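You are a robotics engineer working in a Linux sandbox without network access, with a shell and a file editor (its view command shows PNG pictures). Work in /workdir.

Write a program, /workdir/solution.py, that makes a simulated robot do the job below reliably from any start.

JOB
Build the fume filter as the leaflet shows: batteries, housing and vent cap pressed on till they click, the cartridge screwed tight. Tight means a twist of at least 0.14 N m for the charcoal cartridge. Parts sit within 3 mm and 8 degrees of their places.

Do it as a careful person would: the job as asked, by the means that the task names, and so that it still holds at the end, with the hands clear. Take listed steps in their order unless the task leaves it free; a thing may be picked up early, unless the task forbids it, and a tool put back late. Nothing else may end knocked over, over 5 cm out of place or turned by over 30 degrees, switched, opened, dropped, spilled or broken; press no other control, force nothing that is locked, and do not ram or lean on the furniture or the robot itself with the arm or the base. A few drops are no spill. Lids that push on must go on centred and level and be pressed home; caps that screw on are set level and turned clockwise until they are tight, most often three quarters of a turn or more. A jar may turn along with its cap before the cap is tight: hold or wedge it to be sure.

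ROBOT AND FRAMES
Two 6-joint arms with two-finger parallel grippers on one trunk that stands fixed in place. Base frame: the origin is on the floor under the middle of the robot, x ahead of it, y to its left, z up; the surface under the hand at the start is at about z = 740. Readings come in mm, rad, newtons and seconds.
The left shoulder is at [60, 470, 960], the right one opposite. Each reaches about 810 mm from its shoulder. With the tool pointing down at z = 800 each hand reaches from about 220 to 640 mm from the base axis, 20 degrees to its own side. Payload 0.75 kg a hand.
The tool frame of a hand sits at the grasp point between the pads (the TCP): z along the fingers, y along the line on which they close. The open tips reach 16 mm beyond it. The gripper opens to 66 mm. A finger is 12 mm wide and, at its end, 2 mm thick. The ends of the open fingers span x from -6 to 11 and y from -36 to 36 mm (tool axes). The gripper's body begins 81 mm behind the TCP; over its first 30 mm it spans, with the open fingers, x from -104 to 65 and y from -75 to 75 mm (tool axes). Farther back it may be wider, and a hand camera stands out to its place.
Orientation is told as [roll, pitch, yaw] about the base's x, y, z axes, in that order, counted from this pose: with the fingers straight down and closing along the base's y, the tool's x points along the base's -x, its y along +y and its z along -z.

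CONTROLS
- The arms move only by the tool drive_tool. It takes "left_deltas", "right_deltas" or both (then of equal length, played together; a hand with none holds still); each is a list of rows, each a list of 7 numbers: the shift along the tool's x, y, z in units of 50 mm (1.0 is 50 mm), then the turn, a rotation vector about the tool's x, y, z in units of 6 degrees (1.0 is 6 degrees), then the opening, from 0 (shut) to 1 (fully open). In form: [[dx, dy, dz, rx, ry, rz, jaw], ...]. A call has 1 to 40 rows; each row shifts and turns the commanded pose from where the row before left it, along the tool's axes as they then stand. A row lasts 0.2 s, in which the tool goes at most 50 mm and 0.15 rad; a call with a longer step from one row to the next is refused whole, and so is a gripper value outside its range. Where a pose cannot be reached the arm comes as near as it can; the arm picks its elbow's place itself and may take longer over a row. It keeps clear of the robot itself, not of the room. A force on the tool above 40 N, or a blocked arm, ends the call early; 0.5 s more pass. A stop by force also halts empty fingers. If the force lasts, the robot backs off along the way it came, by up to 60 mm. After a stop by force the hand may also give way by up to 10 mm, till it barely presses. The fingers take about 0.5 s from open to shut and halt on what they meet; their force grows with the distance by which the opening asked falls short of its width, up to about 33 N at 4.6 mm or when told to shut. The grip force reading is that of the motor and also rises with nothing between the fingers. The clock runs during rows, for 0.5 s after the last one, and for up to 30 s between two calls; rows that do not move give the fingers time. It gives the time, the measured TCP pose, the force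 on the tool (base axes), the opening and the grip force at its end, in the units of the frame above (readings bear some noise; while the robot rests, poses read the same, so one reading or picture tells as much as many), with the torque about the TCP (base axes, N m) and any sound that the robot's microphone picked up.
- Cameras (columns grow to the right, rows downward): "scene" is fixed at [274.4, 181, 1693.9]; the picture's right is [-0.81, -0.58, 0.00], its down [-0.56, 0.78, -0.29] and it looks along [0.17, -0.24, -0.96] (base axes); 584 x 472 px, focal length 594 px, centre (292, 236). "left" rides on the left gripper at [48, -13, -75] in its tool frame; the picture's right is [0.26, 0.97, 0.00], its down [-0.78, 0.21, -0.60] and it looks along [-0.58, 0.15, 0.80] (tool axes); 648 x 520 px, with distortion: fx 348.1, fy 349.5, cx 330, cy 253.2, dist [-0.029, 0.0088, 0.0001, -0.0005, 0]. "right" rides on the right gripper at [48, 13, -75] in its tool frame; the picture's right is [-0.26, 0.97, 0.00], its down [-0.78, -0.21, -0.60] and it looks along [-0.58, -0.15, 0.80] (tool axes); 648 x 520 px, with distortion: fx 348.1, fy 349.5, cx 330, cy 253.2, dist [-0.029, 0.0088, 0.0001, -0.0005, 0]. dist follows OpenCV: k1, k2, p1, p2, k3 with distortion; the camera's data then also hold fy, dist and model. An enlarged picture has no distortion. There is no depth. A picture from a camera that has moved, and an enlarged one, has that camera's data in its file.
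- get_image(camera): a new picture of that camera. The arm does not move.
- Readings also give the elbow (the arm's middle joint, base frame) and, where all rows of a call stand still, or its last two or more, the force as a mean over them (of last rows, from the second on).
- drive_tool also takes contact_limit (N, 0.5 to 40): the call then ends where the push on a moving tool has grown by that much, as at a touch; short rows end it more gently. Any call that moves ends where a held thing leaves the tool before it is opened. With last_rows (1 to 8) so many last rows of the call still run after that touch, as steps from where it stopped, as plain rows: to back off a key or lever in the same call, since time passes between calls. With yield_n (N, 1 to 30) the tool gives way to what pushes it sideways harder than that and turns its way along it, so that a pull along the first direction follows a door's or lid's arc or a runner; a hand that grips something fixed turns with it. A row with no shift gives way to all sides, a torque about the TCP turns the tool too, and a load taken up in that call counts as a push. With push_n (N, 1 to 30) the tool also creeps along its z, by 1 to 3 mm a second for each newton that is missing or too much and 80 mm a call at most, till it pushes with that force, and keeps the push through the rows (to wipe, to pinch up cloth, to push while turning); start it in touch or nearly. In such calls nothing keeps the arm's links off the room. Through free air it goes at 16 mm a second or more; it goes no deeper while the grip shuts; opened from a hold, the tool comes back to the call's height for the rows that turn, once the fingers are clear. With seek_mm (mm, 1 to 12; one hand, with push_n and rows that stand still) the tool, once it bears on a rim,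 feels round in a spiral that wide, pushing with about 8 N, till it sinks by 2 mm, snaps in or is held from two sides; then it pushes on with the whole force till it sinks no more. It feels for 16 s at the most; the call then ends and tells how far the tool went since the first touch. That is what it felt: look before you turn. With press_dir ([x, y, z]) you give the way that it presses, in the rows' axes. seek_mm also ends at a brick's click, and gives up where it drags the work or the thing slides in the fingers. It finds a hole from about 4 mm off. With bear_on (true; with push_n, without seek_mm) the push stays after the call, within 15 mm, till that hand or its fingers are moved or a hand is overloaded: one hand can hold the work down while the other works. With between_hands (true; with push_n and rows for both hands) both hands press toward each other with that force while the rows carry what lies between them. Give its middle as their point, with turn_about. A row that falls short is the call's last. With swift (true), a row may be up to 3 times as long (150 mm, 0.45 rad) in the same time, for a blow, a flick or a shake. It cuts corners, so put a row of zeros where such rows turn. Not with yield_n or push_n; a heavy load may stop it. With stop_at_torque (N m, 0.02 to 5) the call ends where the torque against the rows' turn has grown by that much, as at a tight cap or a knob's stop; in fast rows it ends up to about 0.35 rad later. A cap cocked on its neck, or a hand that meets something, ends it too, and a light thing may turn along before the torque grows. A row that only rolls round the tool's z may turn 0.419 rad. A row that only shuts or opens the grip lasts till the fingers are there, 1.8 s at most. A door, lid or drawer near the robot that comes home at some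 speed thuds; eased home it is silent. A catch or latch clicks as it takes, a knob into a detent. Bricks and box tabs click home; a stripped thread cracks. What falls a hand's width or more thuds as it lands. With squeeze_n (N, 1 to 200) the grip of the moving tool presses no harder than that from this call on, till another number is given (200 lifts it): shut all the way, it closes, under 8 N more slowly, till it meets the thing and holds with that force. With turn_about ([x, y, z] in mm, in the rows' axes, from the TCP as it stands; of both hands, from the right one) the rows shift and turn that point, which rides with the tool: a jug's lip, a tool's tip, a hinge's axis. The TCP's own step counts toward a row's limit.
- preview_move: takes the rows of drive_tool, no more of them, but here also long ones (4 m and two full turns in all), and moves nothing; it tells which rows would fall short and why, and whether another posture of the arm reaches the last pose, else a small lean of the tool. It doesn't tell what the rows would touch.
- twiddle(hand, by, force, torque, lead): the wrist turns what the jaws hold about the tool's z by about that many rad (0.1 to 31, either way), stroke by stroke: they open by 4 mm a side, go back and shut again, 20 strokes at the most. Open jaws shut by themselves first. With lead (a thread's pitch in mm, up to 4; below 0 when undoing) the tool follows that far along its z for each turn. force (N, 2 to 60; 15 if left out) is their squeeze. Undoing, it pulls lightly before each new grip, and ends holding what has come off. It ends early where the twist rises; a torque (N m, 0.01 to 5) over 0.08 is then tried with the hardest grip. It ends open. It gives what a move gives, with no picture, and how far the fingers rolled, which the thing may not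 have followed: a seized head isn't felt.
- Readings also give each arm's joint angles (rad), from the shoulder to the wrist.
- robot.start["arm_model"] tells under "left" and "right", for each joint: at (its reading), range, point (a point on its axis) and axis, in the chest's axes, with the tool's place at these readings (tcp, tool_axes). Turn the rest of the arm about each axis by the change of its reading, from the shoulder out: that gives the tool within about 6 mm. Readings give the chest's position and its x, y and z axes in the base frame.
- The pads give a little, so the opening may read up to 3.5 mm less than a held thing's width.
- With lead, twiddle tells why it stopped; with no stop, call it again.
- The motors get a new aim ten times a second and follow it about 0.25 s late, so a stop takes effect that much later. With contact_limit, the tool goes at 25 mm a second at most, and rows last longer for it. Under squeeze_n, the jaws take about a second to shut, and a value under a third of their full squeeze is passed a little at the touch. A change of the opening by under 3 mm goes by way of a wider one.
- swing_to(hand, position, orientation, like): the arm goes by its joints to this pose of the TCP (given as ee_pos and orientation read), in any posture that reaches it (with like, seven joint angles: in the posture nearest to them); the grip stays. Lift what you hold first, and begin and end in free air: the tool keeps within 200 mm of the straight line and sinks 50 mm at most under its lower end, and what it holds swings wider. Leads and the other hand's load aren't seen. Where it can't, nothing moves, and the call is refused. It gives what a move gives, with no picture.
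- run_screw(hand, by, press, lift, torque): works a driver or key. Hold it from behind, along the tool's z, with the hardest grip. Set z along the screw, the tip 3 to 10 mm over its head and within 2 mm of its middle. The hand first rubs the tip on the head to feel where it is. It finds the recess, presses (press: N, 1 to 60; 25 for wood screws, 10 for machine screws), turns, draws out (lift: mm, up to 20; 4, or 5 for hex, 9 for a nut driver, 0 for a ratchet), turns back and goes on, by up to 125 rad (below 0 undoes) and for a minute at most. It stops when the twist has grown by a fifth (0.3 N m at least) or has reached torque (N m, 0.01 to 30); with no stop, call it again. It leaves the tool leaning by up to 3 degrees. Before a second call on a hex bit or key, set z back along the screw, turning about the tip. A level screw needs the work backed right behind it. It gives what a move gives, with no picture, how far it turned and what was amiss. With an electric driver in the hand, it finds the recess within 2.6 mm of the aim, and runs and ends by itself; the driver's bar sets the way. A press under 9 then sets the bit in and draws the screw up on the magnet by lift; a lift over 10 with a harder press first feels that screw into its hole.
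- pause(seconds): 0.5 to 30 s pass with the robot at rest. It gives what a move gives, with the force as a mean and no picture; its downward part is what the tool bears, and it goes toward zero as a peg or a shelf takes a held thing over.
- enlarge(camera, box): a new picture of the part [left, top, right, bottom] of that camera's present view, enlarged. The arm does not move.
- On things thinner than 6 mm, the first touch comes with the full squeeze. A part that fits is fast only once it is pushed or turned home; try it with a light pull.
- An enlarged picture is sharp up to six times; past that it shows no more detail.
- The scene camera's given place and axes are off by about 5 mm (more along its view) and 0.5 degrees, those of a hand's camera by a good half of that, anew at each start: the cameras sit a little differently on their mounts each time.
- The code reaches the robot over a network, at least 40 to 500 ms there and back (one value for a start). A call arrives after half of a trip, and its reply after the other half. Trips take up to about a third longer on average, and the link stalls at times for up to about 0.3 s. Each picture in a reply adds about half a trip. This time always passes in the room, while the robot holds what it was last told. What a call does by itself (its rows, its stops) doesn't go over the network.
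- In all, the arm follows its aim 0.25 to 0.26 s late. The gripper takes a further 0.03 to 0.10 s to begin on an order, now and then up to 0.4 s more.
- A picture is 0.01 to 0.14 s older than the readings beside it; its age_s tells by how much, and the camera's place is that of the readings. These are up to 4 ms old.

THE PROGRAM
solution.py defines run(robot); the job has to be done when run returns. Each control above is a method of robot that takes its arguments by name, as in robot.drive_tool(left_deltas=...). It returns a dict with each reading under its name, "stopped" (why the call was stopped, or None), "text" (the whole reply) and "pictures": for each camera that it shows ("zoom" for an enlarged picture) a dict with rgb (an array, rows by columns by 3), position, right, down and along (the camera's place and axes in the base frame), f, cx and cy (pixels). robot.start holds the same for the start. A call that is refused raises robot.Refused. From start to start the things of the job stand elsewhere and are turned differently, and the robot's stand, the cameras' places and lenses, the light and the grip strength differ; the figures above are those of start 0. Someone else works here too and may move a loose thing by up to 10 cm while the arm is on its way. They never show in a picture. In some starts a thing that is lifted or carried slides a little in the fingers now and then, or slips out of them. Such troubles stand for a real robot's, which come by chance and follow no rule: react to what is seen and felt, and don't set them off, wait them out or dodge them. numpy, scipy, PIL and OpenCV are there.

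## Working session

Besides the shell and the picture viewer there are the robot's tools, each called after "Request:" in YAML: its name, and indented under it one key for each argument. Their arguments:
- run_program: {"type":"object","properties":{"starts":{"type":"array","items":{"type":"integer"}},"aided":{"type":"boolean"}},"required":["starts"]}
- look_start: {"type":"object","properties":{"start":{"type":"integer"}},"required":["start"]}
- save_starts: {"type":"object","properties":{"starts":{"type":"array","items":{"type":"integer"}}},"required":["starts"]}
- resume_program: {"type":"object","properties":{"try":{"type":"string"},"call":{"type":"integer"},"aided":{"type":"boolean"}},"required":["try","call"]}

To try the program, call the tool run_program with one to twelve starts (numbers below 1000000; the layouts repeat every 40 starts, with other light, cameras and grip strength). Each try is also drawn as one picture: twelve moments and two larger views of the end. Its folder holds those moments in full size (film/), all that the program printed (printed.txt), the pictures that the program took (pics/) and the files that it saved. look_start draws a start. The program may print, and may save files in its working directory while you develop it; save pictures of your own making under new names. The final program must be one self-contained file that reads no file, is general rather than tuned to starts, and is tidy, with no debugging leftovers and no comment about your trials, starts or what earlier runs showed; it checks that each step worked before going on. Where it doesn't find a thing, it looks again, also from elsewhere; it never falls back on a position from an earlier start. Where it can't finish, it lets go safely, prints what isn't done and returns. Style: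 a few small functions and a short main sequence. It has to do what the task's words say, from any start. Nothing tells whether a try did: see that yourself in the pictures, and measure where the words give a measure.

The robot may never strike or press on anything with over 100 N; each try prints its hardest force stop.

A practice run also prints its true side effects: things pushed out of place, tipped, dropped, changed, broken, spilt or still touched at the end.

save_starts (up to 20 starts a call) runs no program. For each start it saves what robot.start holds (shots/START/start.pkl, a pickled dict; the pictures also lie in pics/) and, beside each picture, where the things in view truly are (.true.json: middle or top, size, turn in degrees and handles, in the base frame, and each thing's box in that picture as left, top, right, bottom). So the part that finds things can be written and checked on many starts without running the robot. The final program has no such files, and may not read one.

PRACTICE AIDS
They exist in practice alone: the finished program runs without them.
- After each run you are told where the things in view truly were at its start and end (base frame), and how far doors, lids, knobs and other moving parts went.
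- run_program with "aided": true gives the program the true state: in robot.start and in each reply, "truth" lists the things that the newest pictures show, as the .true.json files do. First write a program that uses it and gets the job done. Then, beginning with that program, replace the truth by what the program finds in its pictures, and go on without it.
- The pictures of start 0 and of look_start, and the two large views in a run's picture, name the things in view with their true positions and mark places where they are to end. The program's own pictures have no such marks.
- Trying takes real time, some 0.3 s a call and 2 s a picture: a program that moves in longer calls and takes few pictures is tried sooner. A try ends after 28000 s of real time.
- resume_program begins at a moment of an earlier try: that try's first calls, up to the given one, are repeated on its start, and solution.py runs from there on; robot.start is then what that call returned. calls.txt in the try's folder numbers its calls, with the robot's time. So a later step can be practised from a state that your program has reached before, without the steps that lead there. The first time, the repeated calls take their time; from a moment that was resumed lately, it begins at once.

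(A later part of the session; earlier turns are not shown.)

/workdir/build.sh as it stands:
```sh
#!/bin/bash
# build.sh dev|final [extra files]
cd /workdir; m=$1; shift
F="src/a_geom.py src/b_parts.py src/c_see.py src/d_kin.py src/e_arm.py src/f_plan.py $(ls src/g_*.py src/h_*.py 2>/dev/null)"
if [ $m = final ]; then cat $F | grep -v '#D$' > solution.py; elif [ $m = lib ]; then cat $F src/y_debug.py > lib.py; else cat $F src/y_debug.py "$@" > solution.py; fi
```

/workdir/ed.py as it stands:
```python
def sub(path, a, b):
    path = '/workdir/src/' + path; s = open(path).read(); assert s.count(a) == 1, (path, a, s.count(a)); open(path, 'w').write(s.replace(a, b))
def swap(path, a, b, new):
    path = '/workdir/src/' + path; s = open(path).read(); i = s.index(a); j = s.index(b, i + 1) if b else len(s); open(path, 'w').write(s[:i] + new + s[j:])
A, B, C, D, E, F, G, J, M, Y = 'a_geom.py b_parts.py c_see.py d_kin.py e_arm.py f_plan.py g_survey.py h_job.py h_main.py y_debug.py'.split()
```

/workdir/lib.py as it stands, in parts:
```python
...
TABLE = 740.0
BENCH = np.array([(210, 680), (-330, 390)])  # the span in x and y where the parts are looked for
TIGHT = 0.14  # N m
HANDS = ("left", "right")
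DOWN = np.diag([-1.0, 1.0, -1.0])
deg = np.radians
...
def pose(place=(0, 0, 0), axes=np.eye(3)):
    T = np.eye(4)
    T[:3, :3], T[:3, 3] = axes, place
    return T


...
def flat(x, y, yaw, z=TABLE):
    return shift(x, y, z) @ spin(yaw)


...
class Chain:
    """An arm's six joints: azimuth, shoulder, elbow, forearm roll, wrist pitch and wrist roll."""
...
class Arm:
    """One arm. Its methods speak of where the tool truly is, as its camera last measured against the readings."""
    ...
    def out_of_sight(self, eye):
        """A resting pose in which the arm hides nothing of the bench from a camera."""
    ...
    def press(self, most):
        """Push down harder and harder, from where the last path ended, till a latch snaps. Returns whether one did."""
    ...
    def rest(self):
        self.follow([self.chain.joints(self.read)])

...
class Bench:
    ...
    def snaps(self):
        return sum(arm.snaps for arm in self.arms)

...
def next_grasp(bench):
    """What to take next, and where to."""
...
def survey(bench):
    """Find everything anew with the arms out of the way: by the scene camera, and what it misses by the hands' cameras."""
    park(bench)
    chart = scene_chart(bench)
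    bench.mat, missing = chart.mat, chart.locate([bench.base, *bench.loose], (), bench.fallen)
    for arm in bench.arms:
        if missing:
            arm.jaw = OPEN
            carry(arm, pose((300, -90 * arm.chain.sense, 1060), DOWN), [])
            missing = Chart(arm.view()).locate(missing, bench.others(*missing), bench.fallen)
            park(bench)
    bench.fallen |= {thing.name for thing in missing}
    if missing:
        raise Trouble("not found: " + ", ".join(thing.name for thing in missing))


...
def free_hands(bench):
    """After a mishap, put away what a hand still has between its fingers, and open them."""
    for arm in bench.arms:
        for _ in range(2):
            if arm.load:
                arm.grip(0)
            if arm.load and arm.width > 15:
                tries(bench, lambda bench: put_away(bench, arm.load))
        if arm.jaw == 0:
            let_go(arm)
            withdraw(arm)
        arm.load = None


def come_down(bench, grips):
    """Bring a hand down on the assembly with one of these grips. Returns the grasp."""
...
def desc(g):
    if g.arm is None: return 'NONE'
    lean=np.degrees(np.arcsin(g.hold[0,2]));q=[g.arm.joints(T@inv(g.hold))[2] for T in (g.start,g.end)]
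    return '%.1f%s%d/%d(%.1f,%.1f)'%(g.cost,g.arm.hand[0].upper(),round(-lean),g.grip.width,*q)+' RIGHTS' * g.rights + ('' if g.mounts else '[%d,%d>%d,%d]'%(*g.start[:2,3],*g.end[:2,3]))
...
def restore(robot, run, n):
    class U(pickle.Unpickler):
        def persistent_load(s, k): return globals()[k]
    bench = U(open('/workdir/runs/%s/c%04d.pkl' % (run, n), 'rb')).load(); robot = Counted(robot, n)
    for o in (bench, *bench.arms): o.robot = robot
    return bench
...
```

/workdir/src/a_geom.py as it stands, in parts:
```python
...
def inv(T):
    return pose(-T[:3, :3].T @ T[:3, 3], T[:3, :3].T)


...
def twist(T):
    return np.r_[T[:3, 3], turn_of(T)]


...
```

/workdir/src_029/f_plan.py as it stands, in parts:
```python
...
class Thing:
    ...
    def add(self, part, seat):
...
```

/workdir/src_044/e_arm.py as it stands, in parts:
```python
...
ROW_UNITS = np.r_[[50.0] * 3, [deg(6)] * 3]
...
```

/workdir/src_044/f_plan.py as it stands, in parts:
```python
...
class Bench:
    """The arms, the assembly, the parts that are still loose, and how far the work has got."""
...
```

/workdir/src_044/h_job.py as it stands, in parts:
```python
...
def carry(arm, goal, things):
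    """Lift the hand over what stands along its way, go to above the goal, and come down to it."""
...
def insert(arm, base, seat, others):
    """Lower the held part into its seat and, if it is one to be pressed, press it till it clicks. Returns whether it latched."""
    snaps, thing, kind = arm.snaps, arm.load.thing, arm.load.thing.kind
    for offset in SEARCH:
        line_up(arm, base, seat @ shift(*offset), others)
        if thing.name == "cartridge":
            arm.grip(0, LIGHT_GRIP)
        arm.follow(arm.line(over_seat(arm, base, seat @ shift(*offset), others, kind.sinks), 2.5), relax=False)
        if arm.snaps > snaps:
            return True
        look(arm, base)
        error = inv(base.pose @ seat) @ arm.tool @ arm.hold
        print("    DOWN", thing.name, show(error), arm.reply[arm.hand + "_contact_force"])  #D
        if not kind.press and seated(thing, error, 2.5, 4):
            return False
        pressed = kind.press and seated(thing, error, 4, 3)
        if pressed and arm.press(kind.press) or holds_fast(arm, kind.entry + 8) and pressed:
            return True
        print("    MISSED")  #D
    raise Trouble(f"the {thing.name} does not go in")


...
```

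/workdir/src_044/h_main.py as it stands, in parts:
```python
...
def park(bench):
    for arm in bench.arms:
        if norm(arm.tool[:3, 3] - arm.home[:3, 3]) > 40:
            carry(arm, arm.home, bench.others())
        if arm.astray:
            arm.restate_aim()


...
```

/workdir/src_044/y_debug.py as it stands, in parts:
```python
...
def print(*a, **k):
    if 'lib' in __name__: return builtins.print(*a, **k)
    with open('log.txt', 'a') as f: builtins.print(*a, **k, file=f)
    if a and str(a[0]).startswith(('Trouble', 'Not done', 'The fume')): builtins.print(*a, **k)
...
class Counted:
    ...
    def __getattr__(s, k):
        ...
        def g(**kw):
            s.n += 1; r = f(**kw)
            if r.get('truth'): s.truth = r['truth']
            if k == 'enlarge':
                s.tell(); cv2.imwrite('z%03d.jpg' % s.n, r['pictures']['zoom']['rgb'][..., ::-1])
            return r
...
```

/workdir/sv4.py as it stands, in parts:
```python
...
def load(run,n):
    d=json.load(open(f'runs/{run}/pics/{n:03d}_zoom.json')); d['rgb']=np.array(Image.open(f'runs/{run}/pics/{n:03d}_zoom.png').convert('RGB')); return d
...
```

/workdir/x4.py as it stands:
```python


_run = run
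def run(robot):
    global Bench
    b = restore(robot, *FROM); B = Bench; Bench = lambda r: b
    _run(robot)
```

```bash
cd /workdir && awk '/PLAN vent/{f=1} f' runs/045_start57/log.txt | grep -v -E 'found|sight|held' | sed 's/  */ /g' | cut -c1-200; grep -c snap runs/045_start*/log.txt; grep '>>' runs/045_start57/log.txt; python -c "
import cv2;print(cv2.imread('runs/045_start85/z166.jpg').shape)"
```

```text
PLAN vent cap 0.1R0/50(1.8,1.2) True 364
 reach vent cap 23 [-0.7 0.9 0.0 | 0.1 0.2 0.2]
 reach vent cap 0 [-0.8 0.4 -0.5 | -0.0 0.2 0.2]
 gripped 48.0 32.1
 seen [-4.5 4.1 1.0 | 0.6 1.2 1.0]
 line_up [-0.5 1.3 10.3 | -0.2 0.7 0.7]
 line_up [-0.9 0.5 10.9 | -0.0 -0.0 -0.4]
 line_up [0.8 -0.5 12.4 | 0.2 -0.2 0.1]
 line_up [-0.7 -0.5 11.8 | 0.1 0.1 0.1]
 line_up [-0.1 -0.4 11.8 | -0.0 0.1 0.1]
 DOWN vent cap [0.7 -0.3 0.0 | -0.0 -0.3 0.1] [6.5, 4.9, 11.8]
 #144 lie vent cap 0.99 [0.4 -0.1 -0.4 | 0.1 0.7 0.2]
TRUTH 398 chas 445,-119,0 y8; fan 445,-119,11 y-82; dust 445,-119,93 y37; batt 401,-125,12 y-172 TILT1; batt 490,-113,11 y7 TILT1; hous 445,-119,11 y8; cart 445,-119,43 y-44; vent 445,-119,93 y-82;
 reach chassis 7.0 [2.4 0.4 0.8 | 0.1 -0.3 0.6]
 reach chassis 7.0 [0.8 -0.5 0.1 | -0.0 -0.2 0.0]
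 reach chassis 6 [-0.8 0.3 -1.0 | 0.0 0.2 -0.0]
 pressed 21 [0.3, 1.5, 22.8]
 TIPS False -1.3
 reach chassis 7.0 [0.1 -0.2 0.6 | -0.0 -0.1 0.3]
 reach chassis 6 [1.4 0.5 1.4 | 0.2 -0.3 0.1]
 pressed 21 [0.9, 1.4, 23.4]
 TIPS False -1.3
 >> 811.8 right ['heard: pop']
TRUTH 432 chas 445,-119,0 y8; fan 445,-119,11 y-82; dust 445,-119,93 y37; batt 401,-125,12 y-172 TILT1; batt 490,-113,11 y7 TILT1; hous 445,-119,11 y8; cart 445,-119,43 y-44; vent 445,-119,93 y-82;
 reach chassis 83.8 [0.0 -0.7 -0.9 | 0.0 0.1 0.5]
 reach chassis 6 [0.2 -0.4 2.3 | 0.4 -0.2 0.6]
 >> 835.2 right ['heard: snap']
 TIPS True 1.2
TRUTH 443 chas 445,-119,0 y8; fan 445,-119,11 y-82; dust 445,-119,93 y37; batt 401,-125,12 y-172 TILT1; batt 490,-113,11 y7 TILT1; hous 445,-119,11 y8; cart 445,-119,43 y-44; vent 445,-119,93 y-82;
 reach chassis 7.0 [-0.8 0.2 -0.2 | 0.1 -0.1 0.5]
 reach chassis 6 [2.6 1.3 1.6 | 0.1 -0.4 -0.1]
 reach chassis 6 [-2.4 -1.6 -1.8 | -0.1 0.3 -0.1]
 reach chassis 6 [1.3 -0.4 1.5 | -0.1 -0.2 -0.0]
 pressed 21 [1.7, 1.7, 26.0]
 TIPS False -1.1
 reach chassis 7.0 [-0.6 -0.2 -0.5 | -0.1 0.1 0.5]
 reach chassis 6 [0.5 -0.4 -0.8 | -0.0 -0.1 -0.0]
 pressed 21 [1.8, 2.6, 23.3]
 TIPS False -1.0
TRUTH 479 chas 445,-119,0 y8; fan 445,-119,11 y-82; dust 445,-119,93 y37; batt 401,-125,12 y-172 TILT1; batt 490,-113,11 y7 TILT1; hous 445,-119,11 y8; cart 445,-119,43 y-44; vent 445,-119,93 y-82;
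The fume filter is built.
runs/045_start57/log.txt:4
runs/045_start58/log.txt:4
runs/045_start59/log.txt:4
runs/045_start80/log.txt:4
runs/045_start81/log.txt:4
runs/045_start82/log.txt:4
runs/045_start83/log.txt:4
runs/045_start84/log.txt:3
runs/045_start85/log.txt:3
runs/045_start86/log.txt:4
      >> 145.9 right ['heard: snap']
      >> 199.3 right ['heard: snap']
      >> 315.9 right ['heard: snap']
      >> 811.8 right ['heard: pop']
      >> 835.2 right ['heard: snap']
(472, 584, 3)
```

View /workdir/runs/045_start85/z166.jpg

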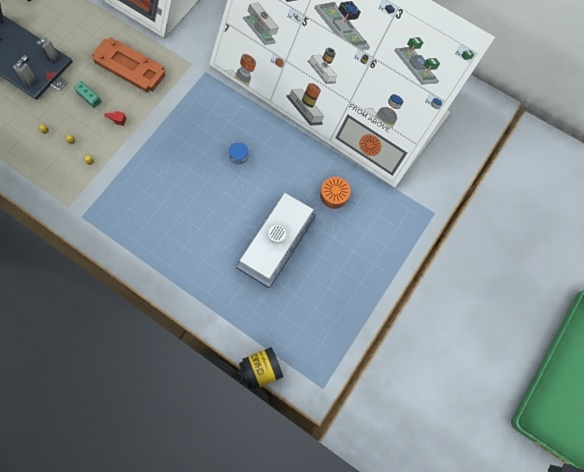

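```bash
cd /workdir && grep -h -B1 TIPS runs/04[45]*/log.txt | grep -E 'pressed|snap' | sed 's/  */ /g' | cut -c1-60 | tr '\n' ';'; echo; grep -E '>>|pressed|PULL|DOWN' runs/045_start84/log.txt | cut -c1-130; python - <<'E'
from ed import *
sub(Y,"""            if r.get('truth'): s.truth = r['truth']""","""            if k in ('get_image', 'enlarge') and 'heard' in r['text']: print('      >>PIC', s.n, r['text'])
            if r.get('truth'): s.truth = r['truth']""")
E
cat > x5.py <<'E'

FROM=('045_start57',364)
E
cat x4.py >> x5.py; ./build.sh dev x5.py; ls runs/045_start57/c0*; sed -n '385,402p' runs/045_start57/calls.txt
```

```text
 >> 652.5 left ['heard: snap']; pressed 3 [-0.6, 0.1, 9.8]; pressed 3 [1.0, -4.6, 10.4]; pressed 6 [3.0, -3.2, 12.8]; pressed 3 [-1.0, -3.2, 9.8]; pressed 12 [-0.2, -0.5, 11.3]; pressed 3 [2.0, 1.3, 9.8]; pressed 3 [3.6, -3.9, 13.8]; pressed 21 [0.3, 1.5, 22.8]; pressed 21 [0.9, 1.4, 23.4]; >> 835.2 right ['heard: snap']; pressed 21 [1.7, 1.7, 26.0]; pressed 21 [1.8, 2.6, 23.3]; pressed 3 [8.3, -7.2, 11.7]; pressed 6 [2.1, 1.9, 10.5]; pressed 3 [4.3, -5.7, 14.3]; pressed 3 [4.9, -5.1, 14.4]; pressed 3 [-3.2, -1.3, 4.2]; pressed 9 [1.4, 2.7, 11.6]; pressed 3 [-1.0, -1.2, 11.8]; pressed 3 [1.9, -3.4, 10.0];
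    DOWN fan [0.2 0.2 0.4 | 0.1 -0.0 -0.1] [-2.3, 2.5, 7.5]
    DOWN battery [0.4 0.3 3.0 | 0.1 -0.0 0.1] [-8.6, -13.5, 9.0]
      >> 162.2 right ['heard: snap']
    pressed 6 [-1.0, -1.9, 9.1]
    DOWN battery [-0.5 0.2 5.0 | 0.1 -0.3 0.3] [-2.2, -2.7, 8.4]
      >> 225.9 right ['heard: snap']
    pressed 9 [1.9, 5.3, 9.0]
    DOWN housing [0.5 -0.3 0.8 | -0.1 -0.1 0.1] [-0.7, 1.5, 5.8]
    pressed 33 [-1.4, 2.5, 27.9]
    PULL 1.6000000000000227 [6.9, -9.1, -7.9]
    DOWN cartridge [-0.2 0.0 5.5 | 0.1 -0.3 0.6] [0.4, 0.6, 7.7]
      >> 595.4 left ["left hand out of reach, approached as far as the arm can: row 1 (row 1: the arm can't take that pose from th
    DOWN dust filter [-0.0 0.0 3.1 | -0.0 -0.1 0.1] [-0.5, 1.6, 6.9]
    DOWN vent cap [1.2 -0.1 -0.3 | -0.1 -0.2 0.1] [2.6, 3.2, 9.3]
      >> 735.8 left ['heard: snap']
    pressed 3 [-1.0, -1.2, 11.8]
runs/045_start57/c0003.pkl
runs/045_start57/c0027.pkl
runs/045_start57/c0056.pkl
runs/045_start57/c0082.pkl
runs/045_start57/c0113.pkl
runs/045_start57/c0135.pkl
runs/045_start57/c0171.pkl
runs/045_start57/c0192.pkl
runs/045_start57/c0308.pkl
runs/045_start57/c0329.pkl
runs/045_start57/c0364.pkl
runs/045_start57/c0398.pkl
runs/045_start57/c0432.pkl
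runs/045_start57/c0443.pkl
385 741.2 s get_image
386 743.1 s drive_tool
387 743.4 s get_image
388 745.4 s drive_tool
389 745.7 s get_image
390 748.5 s drive_tool
391 748.8 s get_image
392 750.8 s drive_tool
393 752.2 s drive_tool
394 752.4 s get_image
395 755.4 s drive_tool
396 757.0 s drive_tool
397 761.6 s drive_tool
398 761.9 s enlarge
399 767.4 s drive_tool
400 767.8 s get_image
401 771.0 s drive_tool
402 771.3 s get_image
```

Request:
resume_program:
  try: "045_start57"
  call: 364
  aided: true

```text
start 57: the program ran to its end; ended at 780 s after 41 calls; force stops 0; side effects: none; picture: runs/046_start57/film.png
truly, at the start (base frame, mm): filter chassis middle [446.0, -118.0, 750.0], turned 9.0 degrees; filter fan middle [322.0, 156.0, 750.0], turned -75.0 degrees; dust filter middle [521.0, 199.0, 750.0], turned 98.0 degrees; battery pack middle [310.0, -134.0, 751.0], turned -118.0 degrees; battery pack middle [294.0, -32.0, 751.0], turned 75.0 degrees; filter housing middle [512.0, 50.0, 760.0], turned 91.0 degrees; charcoal cartridge middle [406.0, 96.0, 768.0], turned 8.0 degrees; vent cap middle [409.0, -235.0, 752.0], turned -149.0 degrees; locating cone middle [338.0, 287.0, 748.0], turned 90.0 degrees; pouring gate middle [430.0, 303.0, 749.0], turned -70.0 degrees; locating cone middle [350.0, 341.0, 748.0], turned 90.0 degrees; printed tram middle [438.0, 375.0, 751.0], turned -98.0 degrees; locating cone middle [338.0, 395.0, 748.0], turned 90.0 degrees; parting bed middle [533.0, 355.0, 751.0], turned -87.0 degrees; filter leaflet middle [730.0, 25.0, 873.0], turned -92.0 degrees
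truly, at the end (base frame, mm): filter chassis middle [445.0, -119.0, 750.0], turned 8.0 degrees; filter fan middle [445.0, -119.0, 761.0], turned -82.0 degrees; dust filter middle [445.0, -119.0, 843.0], turned 37.0 degrees; filter housing middle [445.0, -119.0, 771.0], turned 8.0 degrees; charcoal cartridge middle [445.0, -119.0, 812.0], turned -44.0 degrees; vent cap middle [445.0, -119.0, 846.0], turned -82.0 degrees; locating cone middle [338.0, 395.0, 748.0], turned 90.0 degrees; locating cone middle [350.0, 341.0, 748.0], turned 90.0 degrees; locating cone middle [338.0, 287.0, 748.0], turned 90.0 degrees; printed tram middle [438.0, 375.0, 751.0], turned -98.0 degrees; pouring gate middle [430.0, 303.0, 749.0], turned -70.0 degrees; scrap tray middle [496.0, -605.0, 753.0], turned 0.0 degrees; parting bed middle [533.0, 355.0, 751.0], turned -87.0 degrees; slotted block middle [388.0, 755.0, 749.0], turned -90.0 degrees; long mould wall middle [457.0, 755.0, 773.0], turned -90.0 degrees
The fume filter is built.
```

```bash
cd /workdir && grep -v -E 'found|sight|held' runs/046_start57/log.txt | sed 's/  */ /g' | cut -c1-200; awk '/PLAN housing/{f=1} f' runs/045_start84/log.txt | grep -v -E 'found|sight|held' | sed 's/  */ /g' | cut -c1-200 | head -30
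```

```text
TRUTH 365 chas 445,-119,0 y8; fan 445,-119,11 y-82; dust 445,-119,93 y37; batt 401,-125,12 y-172 TILT1; batt 490,-113,11 y7 TILT1; hous 445,-119,11 y8; cart 445,-119,43 y-44; vent 409,-235,0 y-149;
PLAN vent cap 0.1R0/50(1.8,1.2) True 365
 reach vent cap 23 [-0.5 0.3 0.6 | -0.2 0.2 0.1]
 reach vent cap 0 [0.6 0.6 -0.2 | 0.0 0.1 0.3]
 gripped 48.1 32.2
 seen [-6.0 2.9 0.8 | 0.4 1.5 0.9]
 line_up [-2.3 1.7 11.4 | 0.2 0.6 0.4]
 line_up [-0.6 -0.2 11.5 | -0.1 0.6 0.2]
 DOWN vent cap [0.6 0.4 0.6 | 0.1 -0.1 0.1] [3.2, 2.3, 7.2]
 #14 lie vent cap 0.98 [0.6 0.1 0.8 | -0.1 0.7 0.0]
TRUTH 392 chas 445,-119,0 y8; fan 445,-119,11 y-82; dust 445,-119,93 y37; batt 401,-125,12 y-172 TILT1; batt 490,-113,11 y7 TILT1; hous 445,-119,11 y8; cart 445,-119,43 y-44; vent 445,-119,94 y-82;
 reach chassis 7.0 [1.1 -0.8 -0.8 | 0.1 -0.2 0.4]
 reach chassis 6 [0.6 0.7 1.3 | 0.1 -0.1 -0.1]
 >> 772.4 right ['heard: snap']
 pressed 9 [1.5, 1.3, 13.7]
 TIPS True -1.6
TRUTH 405 chas 445,-119,0 y8; fan 445,-119,11 y-82; dust 445,-119,93 y37; batt 401,-125,12 y-172 TILT1; batt 490,-113,11 y7 TILT1; hous 445,-119,11 y8; cart 445,-119,43 y-44; vent 445,-119,93 y-82;
The fume filter is built.
PLAN housing 0.8L0/56(1.4,1.2) True 123
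 reach housing 37 [0.6 1.5 1.2 | 0.4 -0.1 -0.1]
 reach housing 0 [0.4 1.5 3.6 | -0.3 -0.1 -0.1]
 reach housing 0 [0.3 1.5 1.1 | 0.1 -0.2 -0.1]
 gripped 55.2 32.6
 check [-0.2 -0.2 -0.0 | -0.3 0.1 0.1]
 line_up [-0.3 1.4 12.6 | 0.1 -0.1 -0.0]
 line_up [0.8 -1.6 16.5 | -0.2 -0.1 -0.1]
 line_up [0.2 0.3 14.4 | -0.0 -0.1 -0.0]
 DOWN housing [0.5 -0.3 0.8 | -0.1 -0.1 0.1] [-0.7, 1.5, 5.8]
 pressed 33 [-1.4, 2.5, 27.9]
 PULL 1.6000000000000227 [6.9, -9.1, -7.9]
TRUTH 172 chas 372,52,0 y-154; fan 372,52,11 y-64; dust 294,237,0 y32; batt 413,72,12 y26; batt 331,33,11 y25; hous 372,52,11 y26; cart 323,-84,0 y163; vent 479,-130,0 y14;
PLAN cartridge 3.7L16/50(1.0,2.0)[322,-85>365,175] False 172
 reach cartridge 38 [-2.1 -0.1 -5.8 | 0.2 0.7 -0.2]
 reach cartridge 38 [-0.9 0.6 -2.2 | 0.3 0.2 0.1]
 reach cartridge 0 [-1.7 0.8 -1.2 | 0.1 0.2 0.1]
 gripped 48.2 33.0
 set down [1.9 -0.1 -0.7 | 0.1 -0.5 0.2] [0.3, 0.5, 6.8]
TRUTH 195 chas 372,52,0 y-154; fan 372,52,11 y-64; dust 294,237,0 y32; batt 413,72,12 y26; batt 331,33,11 y25; hous 372,52,11 y26; cart 363,174,0 y-178; vent 479,-130,0 y14;
PLAN cartridge 0.2L0/50(1.8,1.2) True 195
 reach cartridge 38 [0.3 -0.1 1.3 | -0.1 -0.1 0.2]
 reach cartridge 0 [0.1 -0.7 0.9 | -0.2 0.0 -0.1]
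 gripped 47.8 32.8
 check [0.2 -0.0 -0.0 | -0.0 -0.1 -0.0]
 line_up [-0.1 -0.2 12.0 | 0.0 -0.0 0.6]
 DOWN cartridge [-0.2 0.0 5.5 | 0.1 -0.3 0.6] [0.4, 0.6, 7.7]
 0.03 0.06 0.01 0.04 0.05 0.05 stroke [2.9, -3.9, 1.7] 48.2
 #85 lie cartridge 0.71 [-0.8 0.0 4.9 | 0.2 0.1 -0.4]
 #87 lie cartridge 0.80 [0.1 0.2 4.8 | -0.1 -0.0 0.1]
```

```bash
cd /workdir && python - <<'E'
from ed import *
sub(A,"BENCH = np.array([(210, 680), (-330, 390)])","BENCH = np.array([(180, 690), (-370, 420)])")
sub(J,"""kind.sinks), 2.5), relax=False)
        if arm.snaps > snaps:""","""kind.sinks), 2.5), relax=False)
        if thing.name == "vent cap":
            arm.rest()  # a click during the picture would go unheard
        if arm.snaps > snaps:""")
sub(M,"pose((300, -90 * arm.chain.sense, 1060), DOWN)","pose((300, -(90 + bench.troubles % 3 * 60) * arm.chain.sense, 1060), DOWN)")
sub(M,"""    for _ in range(2):
        grasp = come_down(bench, grips)
        if bench.snaps() == snaps:
            grasp.arm.press(21)""","""    for force in (15, 21):
        grasp = come_down(bench, grips)
        if bench.snaps() == snaps:
            grasp.arm.press(force)""")
E
./build.sh lib; cat > t6.py <<'E'
import lib, pickle, glob, numpy as np
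from lib import *
class R: pass
old=np.array([(210, 680), (-330, 390)]); new=lib.BENCH.copy()
for f in sorted(glob.glob('shots/*/start.pkl'))[:40]:
    st=pickle.load(open(f,'rb')); out=[]
    for B in (old,new):
        lib.BENCH=B
        for hand in HANDS:
            a=Arm.__new__(Arm); a.chain=Chain(np.add(st["arm_model"][hand]["point"][1], st["chest position"]), -1 if hand=='left' else 1)
            T=a.out_of_sight(st['pictures']['scene']['position']); out.append(int(round(np.degrees(np.arctan2(*(T[:2,3]-a.chain.shoulder[:2])[::-1])))))
    print(f.split('/')[1],out,end='; ')
lib.BENCH=new
r=R(); r.start={}; r.Refused=Exception
b=restore(r,'045_start85',149)
c=[p for p in b.loose if p.name=='cartridge'][0]
print(b.mat)
for x,y,a in ((205,-75,150),(205,-75,90),(205,-75,0),(195,0,60),(200,150,120),(200,-220,30),(300,-350,30),(400,400,0),(215,100,170)):
    c.pose=flat(x,y,deg(a))
    try: print(x,y,a,desc(next_grasp(b)))
    except Trouble as t: print(x,y,a,t)
E
python t6.py
```

```text
0 [0, 0, 30, 0]; 1 [0, 0, 0, 0]; 10 [0, 0, 0, 0]; 11 [0, 0, 0, 0]; 12 [0, 0, 0, 0]; 13 [0, 0, 0, 0]; 14 [0, 0, 0, 0]; 15 [0, 0, 0, 0]; 16 [0, 0, 0, 0]; 17 [0, 0, 30, 0]; 18 [0, 0, 30, 0]; 19 [30, 0, 30, 0]; 2 [0, -90, 0, -90]; 3 [0, 0, 0, 0]; 4 [0, 0, 0, 0]; 5 [0, 0, 0, 0]; 6 [0, 0, 0, 0]; 7 [0, 0, 30, 0]; 8 [0, 0, 0, 0]; 9 [0, 0, 0, 0]; [[ 240. -170.]
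 [ 590.  320.]]
205 -75 150 4.2R32/50(1.8,1.5)[205,-75>340,-125]
205 -75 90 there is no way to get at the next part
205 -75 0 9.6R50/50(1.3,0.5) RIGHTS[205,-75>315,-100]
195 0 60 there is no way to get at the next part
200 150 120 there is no way to get at the next part
200 -220 30 6.9R-40/50(1.8,1.2) RIGHTS[200,-220>290,-100]
300 -350 30 6.9R-40/50(1.8,1.2) RIGHTS[300,-350>290,-100]
400 400 0 8.1L-40/50(1.5,1.4) RIGHTS[400,400>290,125]
215 100 170 3.6L-20/50(1.7,1.8)[215,100>290,200]
```

```bash
cd /workdir; grep -h 'out of reach' runs/04*/log.txt runs/03*/log.txt | cut -c1-330 | sort | uniq -c | head -12
```

```text
      1       >> 1113.2 right ["right hand out of reach, approached as far as the arm can: row 1 (row 1: the arm can't take that pose from this posture; short by 0.0 mm and 0.052 rad)"]
      1       >> 476.9 right ["right hand out of reach, approached as far as the arm can: row 1 (row 1: the arm can't take that pose from this posture; short by 0.0 mm and 0.052 rad)"]
      1       >> 579.7 right ["right hand out of reach, approached as far as the arm can: row 1 (row 1: the arm can't take that pose from this posture; short by 0.0 mm and 0.052 rad)"]
      1       >> 595.4 left ["left hand out of reach, approached as far as the arm can: row 1 (row 1: the arm can't take that pose from this posture; short by 0.0 mm and 0.052 rad)"]
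      1       >> 608.9 left ["left hand out of reach, approached as far as the arm can: row 1 (row 1: the arm can't take that pose from this posture; short by 0.0 mm and 0.052 rad)"]
      1       >> 834.1 left ["left hand out of reach, approached as far as the arm can: row 1 (row 1: the arm can't take that pose from this posture; short by 0.0 mm and 0.052 rad)"]
      1 RES [489.3, -185.8, 826.2] [0.023, -0.035, 0.286] [0.581, 0.686, 0.0, 1.328, 0.014, 1.089, 0.288] [0.07, -0.07, 0.0] [-1.6, -1.5, -1.0] ["right hand out of reach, approached as far as the arm can: row 1 (row 1: the arm can't take that pose from this posture; short by 0.0 mm and 0.052 rad)"]
```

```bash
cd /workdir && cat > x6.py <<'E'


def run(robot):
    bench = Bench(robot); park(bench)
    arm = bench.arms[1]
    carry(arm, pose((320, -100, 850), DOWN), [])
    for (x, y) in ((180, 0), (195, 0), (210, 0), (225, 0), (190, -75), (205, -75), (190, 75), (190, -150), (190, 150)):
        out = []
        for yaw in range(-135, 180, 45):
            T = flat(x, y, deg(yaw), 765) @ pose(axes=DOWN)
            rows = [[*map(float, twist(inv(arm.aim) @ T) / ROW_UNITS), 1.0]]
            t = robot.preview_move(right_deltas=rows)['text']
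            out.append(t)
        print(x, y); [print('   ', o[:260].replace('\n', ' | ')) for o in out]
E
./build.sh dev x6.py
```

```text
(no output)
```

Request:
run_program:
  starts: [85]
  aided: true

```text
start 85: the program ran to its end; ended at 35 s after 66 calls; force stops 0; side effects: none; picture: runs/047_start85/film.png
truly, at the start (base frame, mm): filter chassis middle [405.0, 26.0, 750.0], turned -177.0 degrees; filter fan middle [360.0, 108.0, 750.0], turned -7.0 degrees; dust filter middle [501.0, 174.0, 750.0], turned -68.0 degrees; battery pack middle [518.0, -98.0, 751.0], turned -9.0 degrees; battery pack middle [418.0, -103.0, 751.0], turned 68.0 degrees; filter housing middle [506.0, 289.0, 760.0], turned 76.0 degrees; charcoal cartridge middle [320.0, -78.0, 768.0], turned -65.0 degrees; vent cap middle [535.0, -8.0, 752.0], turned -1.0 degrees; locating cone middle [338.0, 387.0, 748.0], turned 90.0 degrees
truly, at the end (base frame, mm): filter chassis middle [405.0, 26.0, 750.0], turned -177.0 degrees; filter fan middle [360.0, 108.0, 750.0], turned -7.0 degrees; dust filter middle [501.0, 174.0, 750.0], turned -68.0 degrees; battery pack middle [518.0, -98.0, 751.0], turned -9.0 degrees; battery pack middle [418.0, -103.0, 751.0], turned 68.0 degrees; filter housing middle [506.0, 289.0, 760.0], turned 76.0 degrees; charcoal cartridge middle [320.0, -78.0, 768.0], turned -65.0 degrees; vent cap middle [535.0, -8.0, 752.0], turned -1.0 degrees; locating cone middle [338.0, 495.0, 748.0], turned 90.0 degrees; locating cone middle [350.0, 441.0, 748.0], turned 90.0 degrees; locating cone middle [338.0, 387.0, 748.0], turned 90.0 degrees; printed tram middle [438.0, 475.0, 751.0], turned -98.0 degrees; pouring gate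 middle [430.0, 403.0, 749.0], turned -70.0 degrees; parting bed middle [533.0, 455.0, 751.0], turned -87.0 degrees; filter leaflet middle [710.0, 118.0, 873.0], turned -92.0 degrees
```

```bash
cd /workdir && tail -n +3 runs/047_start85/log.txt | sed 's/  */ /g' | cut -c1-150 | uniq -c | head -70
```

```text
      1 180 0
      1  right hand would fall short: row 1 (row 1: the arm would meet the robot's body; short by 69.0 mm and 0.855 rad; no clear posture reaches the last pos
      1  right hand would fall short: row 1 (row 1: the arm would meet the robot's body; short by 70.0 mm and 0.576 rad; no clear posture reaches the last pos
      1  right hand would fall short: row 1 (row 1: the arm would meet the robot's body; short by 57.0 mm and 0.244 rad; no clear posture reaches the last pos
      1  right hand would fall short: row 1 (row 1: the arm would meet the robot's body; short by 31.0 mm and 0.0 rad; no clear posture reaches the last pose 
      1  right hand would fall short: row 1 (row 1: the arm would meet the robot's body; short by 56.0 mm and 0.227 rad; no clear posture reaches the last pos
      1  right hand would fall short: row 1 (row 1: the arm would meet the robot's body; short by 71.0 mm and 0.593 rad; no clear posture reaches the last pos
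      1  right hand would fall short: row 1 (row 1: the arm would meet the robot's body; short by 70.0 mm and 0.855 rad; no clear posture reaches the last pos
      1 195 0
      1  right hand would fall short: row 1 (row 1: the arm would meet the robot's body; short by 55.0 mm and 0.716 rad; no clear posture reaches the last pos
      1  right hand would fall short: row 1 (row 1: the arm would meet the robot's body; short by 57.0 mm and 0.489 rad; no clear posture reaches the last pos
      1  right hand would fall short: row 1 (row 1: the arm would meet the robot's body; short by 45.0 mm and 0.209 rad; no clear posture reaches the last pos
      1  right hand would fall short: row 1 (row 1: the arm would meet the robot's body; short by 11.0 mm and 0.0 rad; no clear posture reaches the last pose 
      1  right hand would fall short: row 1 (row 1: the arm would meet the robot's body; short by 45.0 mm and 0.192 rad; no clear posture reaches the last pos
      1  right hand would fall short: row 1 (row 1: the arm would meet the robot's body; short by 57.0 mm and 0.489 rad; no clear posture reaches the last pos
      1  right hand would fall short: row 1 (row 1: the arm would meet the robot's body; short by 55.0 mm and 0.716 rad; no clear posture reaches the last pos
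      1 210 0
      1  right hand would fall short: row 1 (row 1: the arm would meet the robot's body; short by 41.0 mm and 0.559 rad; no clear posture reaches the last pos
      1  right hand would fall short: row 1 (row 1: the arm would meet the robot's body; short by 42.0 mm and 0.367 rad; no clear posture reaches the last pos
      1  right hand would fall short: row 1 (row 1: the arm would meet the robot's body; short by 33.0 mm and 0.157 rad; no clear posture reaches the last pos
      1  every row is in reach
      1  right hand would fall short: row 1 (row 1: the arm would meet the robot's body; short by 33.0 mm and 0.14 rad; no clear posture reaches the last pose
      1  right hand would fall short: row 1 (row 1: the arm would meet the robot's body; short by 43.0 mm and 0.384 rad; no clear posture reaches the last pos
      1  right hand would fall short: row 1 (row 1: the arm would meet the robot's body; short by 41.0 mm and 0.559 rad; no clear posture reaches the last pos
      1 225 0
      1  right hand would fall short: row 1 (row 1: joint 6 at its end (1 is at the shoulder); short by 33.0 mm and 0.471 rad; no clear posture reaches the la
      1  right hand would fall short: row 1 (row 1: the arm would meet the robot's body; short by 23.0 mm and 0.209 rad; no clear posture reaches the last pos
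      1  right hand would fall short: row 1 (row 1: the arm would meet the robot's body; short by 16.0 mm and 0.07 rad; no clear posture reaches the last pose
      1  every row is in reach
      1  right hand would fall short: row 1 (row 1: the arm would meet the robot's body; short by 16.0 mm and 0.07 rad; no clear posture reaches the last pose
      1  right hand would fall short: row 1 (row 1: the arm would meet the robot's body; short by 23.0 mm and 0.227 rad; no clear posture reaches the last pos
      1  right hand would fall short: row 1 (row 1: the arm would meet the robot's body; short by 23.0 mm and 0.314 rad; no clear posture reaches the last pos
      1 190 -75
      1  right hand would fall short: row 1 (row 1: the arm would meet the robot's body; short by 51.0 mm and 0.768 rad; no clear posture reaches the last pos
      1  right hand would fall short: row 1 (row 1: the arm would meet the robot's body; short by 53.0 mm and 0.524 rad; no clear posture reaches the last pos
      1  right hand would fall short: row 1 (row 1: the arm would meet the robot's body; short by 43.0 mm and 0.227 rad; no clear posture reaches the last pos
      1  right hand would fall short: row 1 (row 1: the arm would meet the robot's body; short by 16.0 mm and 0.0 rad; no clear posture reaches the last pose 
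      1  right hand would fall short: row 1 (row 1: the arm would meet the robot's body; short by 42.0 mm and 0.192 rad; no clear posture reaches the last pos
      1  right hand would fall short: row 1 (row 1: the arm would meet the robot's body; short by 53.0 mm and 0.524 rad; no clear posture reaches the last pos
      1  right hand would fall short: row 1 (row 1: the arm would meet the robot's body; short by 51.0 mm and 0.75 rad; no clear posture reaches the last pose
      1 205 -75
      1  right hand would fall short: row 1 (row 1: the arm would meet the robot's body; short by 39.0 mm and 0.628 rad; no clear posture reaches the last pos
      1  right hand would fall short: row 1 (row 1: the arm would meet the robot's body; short by 40.0 mm and 0.419 rad; no clear posture reaches the last pos
      1  right hand would fall short: row 1 (row 1: the arm would meet the robot's body; short by 32.0 mm and 0.175 rad; no clear posture reaches the last pos
      1  every row is in reach
      1  right hand would fall short: row 1 (row 1: the arm would meet the robot's body; short by 32.0 mm and 0.157 rad; no clear posture reaches the last pos
      1  right hand would fall short: row 1 (row 1: the arm would meet the robot's body; short by 40.0 mm and 0.419 rad; no clear posture reaches the last pos
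      1  right hand would fall short: row 1 (row 1: the arm would meet the robot's body; short by 38.0 mm and 0.611 rad; no clear posture reaches the last pos
      1 190 75
      1  right hand would fall short: row 1 (row 1: the arm would meet the robot's body; short by 75.0 mm and 0.768 rad; no clear posture reaches the last pos
      1  right hand would fall short: row 1 (row 1: the arm would meet the robot's body; short by 76.0 mm and 0.524 rad; no clear posture reaches the last pos
      1  right hand would fall short: row 1 (row 1: the arm would meet the robot's body; short by 62.0 mm and 0.209 rad; no clear posture reaches the last pos
      1  right hand would fall short: row 1 (row 1: the arm would meet the robot's body; short by 23.0 mm and 0.0 rad; no clear posture reaches the last pose 
      1  right hand would fall short: row 1 (row 1: the arm would meet the robot's body; short by 60.0 mm and 0.192 rad; no clear posture reaches the last pos
      1  right hand would fall short: row 1 (row 1: the arm would meet the robot's body; short by 77.0 mm and 0.524 rad; no clear posture reaches the last pos
      1  right hand would fall short: row 1 (row 1: the arm would meet the robot's body; short by 75.0 mm and 0.75 rad; no clear posture reaches the last pose
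      1 190 -150
      1  right hand would fall short: row 1 (row 1: the arm would meet the robot's body; short by 53.0 mm and 0.768 rad; no clear posture reaches the last pos
      1  right hand would fall short: row 1 (row 1: the arm would meet the robot's body; short by 54.0 mm and 0.524 rad; no clear posture reaches the last pos
      1  right hand would fall short: row 1 (row 1: the arm would meet the robot's body; short by 46.0 mm and 0.227 rad; no clear posture reaches the last pos
      1  right hand would fall short: row 1 (row 1: the arm would meet the robot's body; short by 17.0 mm and 0.0 rad; no clear posture reaches the last pose 
      1  right hand would fall short: row 1 (row 1: the arm would meet the robot's body; short by 45.0 mm and 0.209 rad; no clear posture reaches the last pos
      1  right hand would fall short: row 1 (row 1: the arm would meet the robot's body; short by 54.0 mm and 0.524 rad; no clear posture reaches the last pos
      1  right hand would fall short: row 1 (row 1: the arm would meet the robot's body; short by 53.0 mm and 0.768 rad; no clear posture reaches the last pos
      1 190 150
      1  right hand would fall short: row 1 (row 1: the arm would meet the robot's body; short by 94.0 mm and 0.75 rad; no clear posture reaches the last pose
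      1  right hand would fall short: row 1 (row 1: the arm would meet the robot's body; short by 96.0 mm and 0.524 rad; no clear posture reaches the last pos
      1  right hand would fall short: row 1 (row 1: the arm would meet the robot's body; short by 76.0 mm and 0.209 rad; no clear posture reaches the last pos
      1  right hand would fall short: row 1 (row 1: joint 2 at its end (1 is at the shoulder); short by 42.0 mm and 0.0 rad; no clear posture reaches the last
      1  right hand would fall short: row 1 (row 1: the arm would meet the robot's body; short by 75.0 mm and 0.192 rad; no clear posture reaches the last pos
```

```bash
cd /workdir; printf "\nFROM=('045_start85',149)\n" > x5.py; cat x4.py >> x5.py; ./build.sh dev x5.py
```

```text
(no output)
```

Request:
resume_program:
  try: "045_start85"
  call: 166
  aided: true

```text
start 85: the program ran to its end; ended at 899 s after 275 calls; force stops 0; side effects: none; picture: runs/048_start85/film.png
truly, at the start (base frame, mm): filter chassis middle [405.0, 26.0, 750.0], turned -177.0 degrees; filter fan middle [360.0, 108.0, 750.0], turned -7.0 degrees; dust filter middle [501.0, 174.0, 750.0], turned -68.0 degrees; battery pack middle [518.0, -98.0, 751.0], turned -9.0 degrees; battery pack middle [418.0, -103.0, 751.0], turned 68.0 degrees; filter housing middle [506.0, 289.0, 760.0], turned 76.0 degrees; charcoal cartridge middle [320.0, -78.0, 768.0], turned -65.0 degrees; vent cap middle [535.0, -8.0, 752.0], turned -1.0 degrees; locating cone middle [338.0, 387.0, 748.0], turned 90.0 degrees
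truly, at the end (base frame, mm): filter chassis middle [399.0, 34.0, 750.0], turned 180.0 degrees; filter housing middle [399.0, 34.0, 771.0], turned 180.0 degrees; charcoal cartridge middle [399.0, 34.0, 812.0], turned -120.0 degrees; vent cap middle [399.0, 34.0, 846.0], turned -1.0 degrees; locating cone middle [338.0, 495.0, 748.0], turned 90.0 degrees; locating cone middle [350.0, 441.0, 748.0], turned 90.0 degrees; locating cone middle [338.0, 387.0, 748.0], turned 90.0 degrees; printed tram middle [438.0, 475.0, 751.0], turned -98.0 degrees; pouring gate middle [430.0, 403.0, 749.0], turned -70.0 degrees; scrap tray middle [496.0, -505.0, 753.0], turned 0.0 degrees; parting bed middle [533.0, 455.0, 751.0], turned -87.0 degrees; vat wall middle [436.0, -805.0, 780.0], turned -90.0 degrees; seal frame middle [436.0, -805.0, 762.0], turned -90.0 degrees; new film middle [436.0, -805.0, 753.0], turned -90.0 degrees; vat foot middle [436.0, -805.0, 765.0], turned -90.0 degrees; long mould wall middle [411.0, 855.0, 773.0], turned -90.0 degrees
Trouble: the right arm fell short: stopped in row 7 (right hand): the held thing left the tool; the commanded pose is now the measured one
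The fume filter is built.
```

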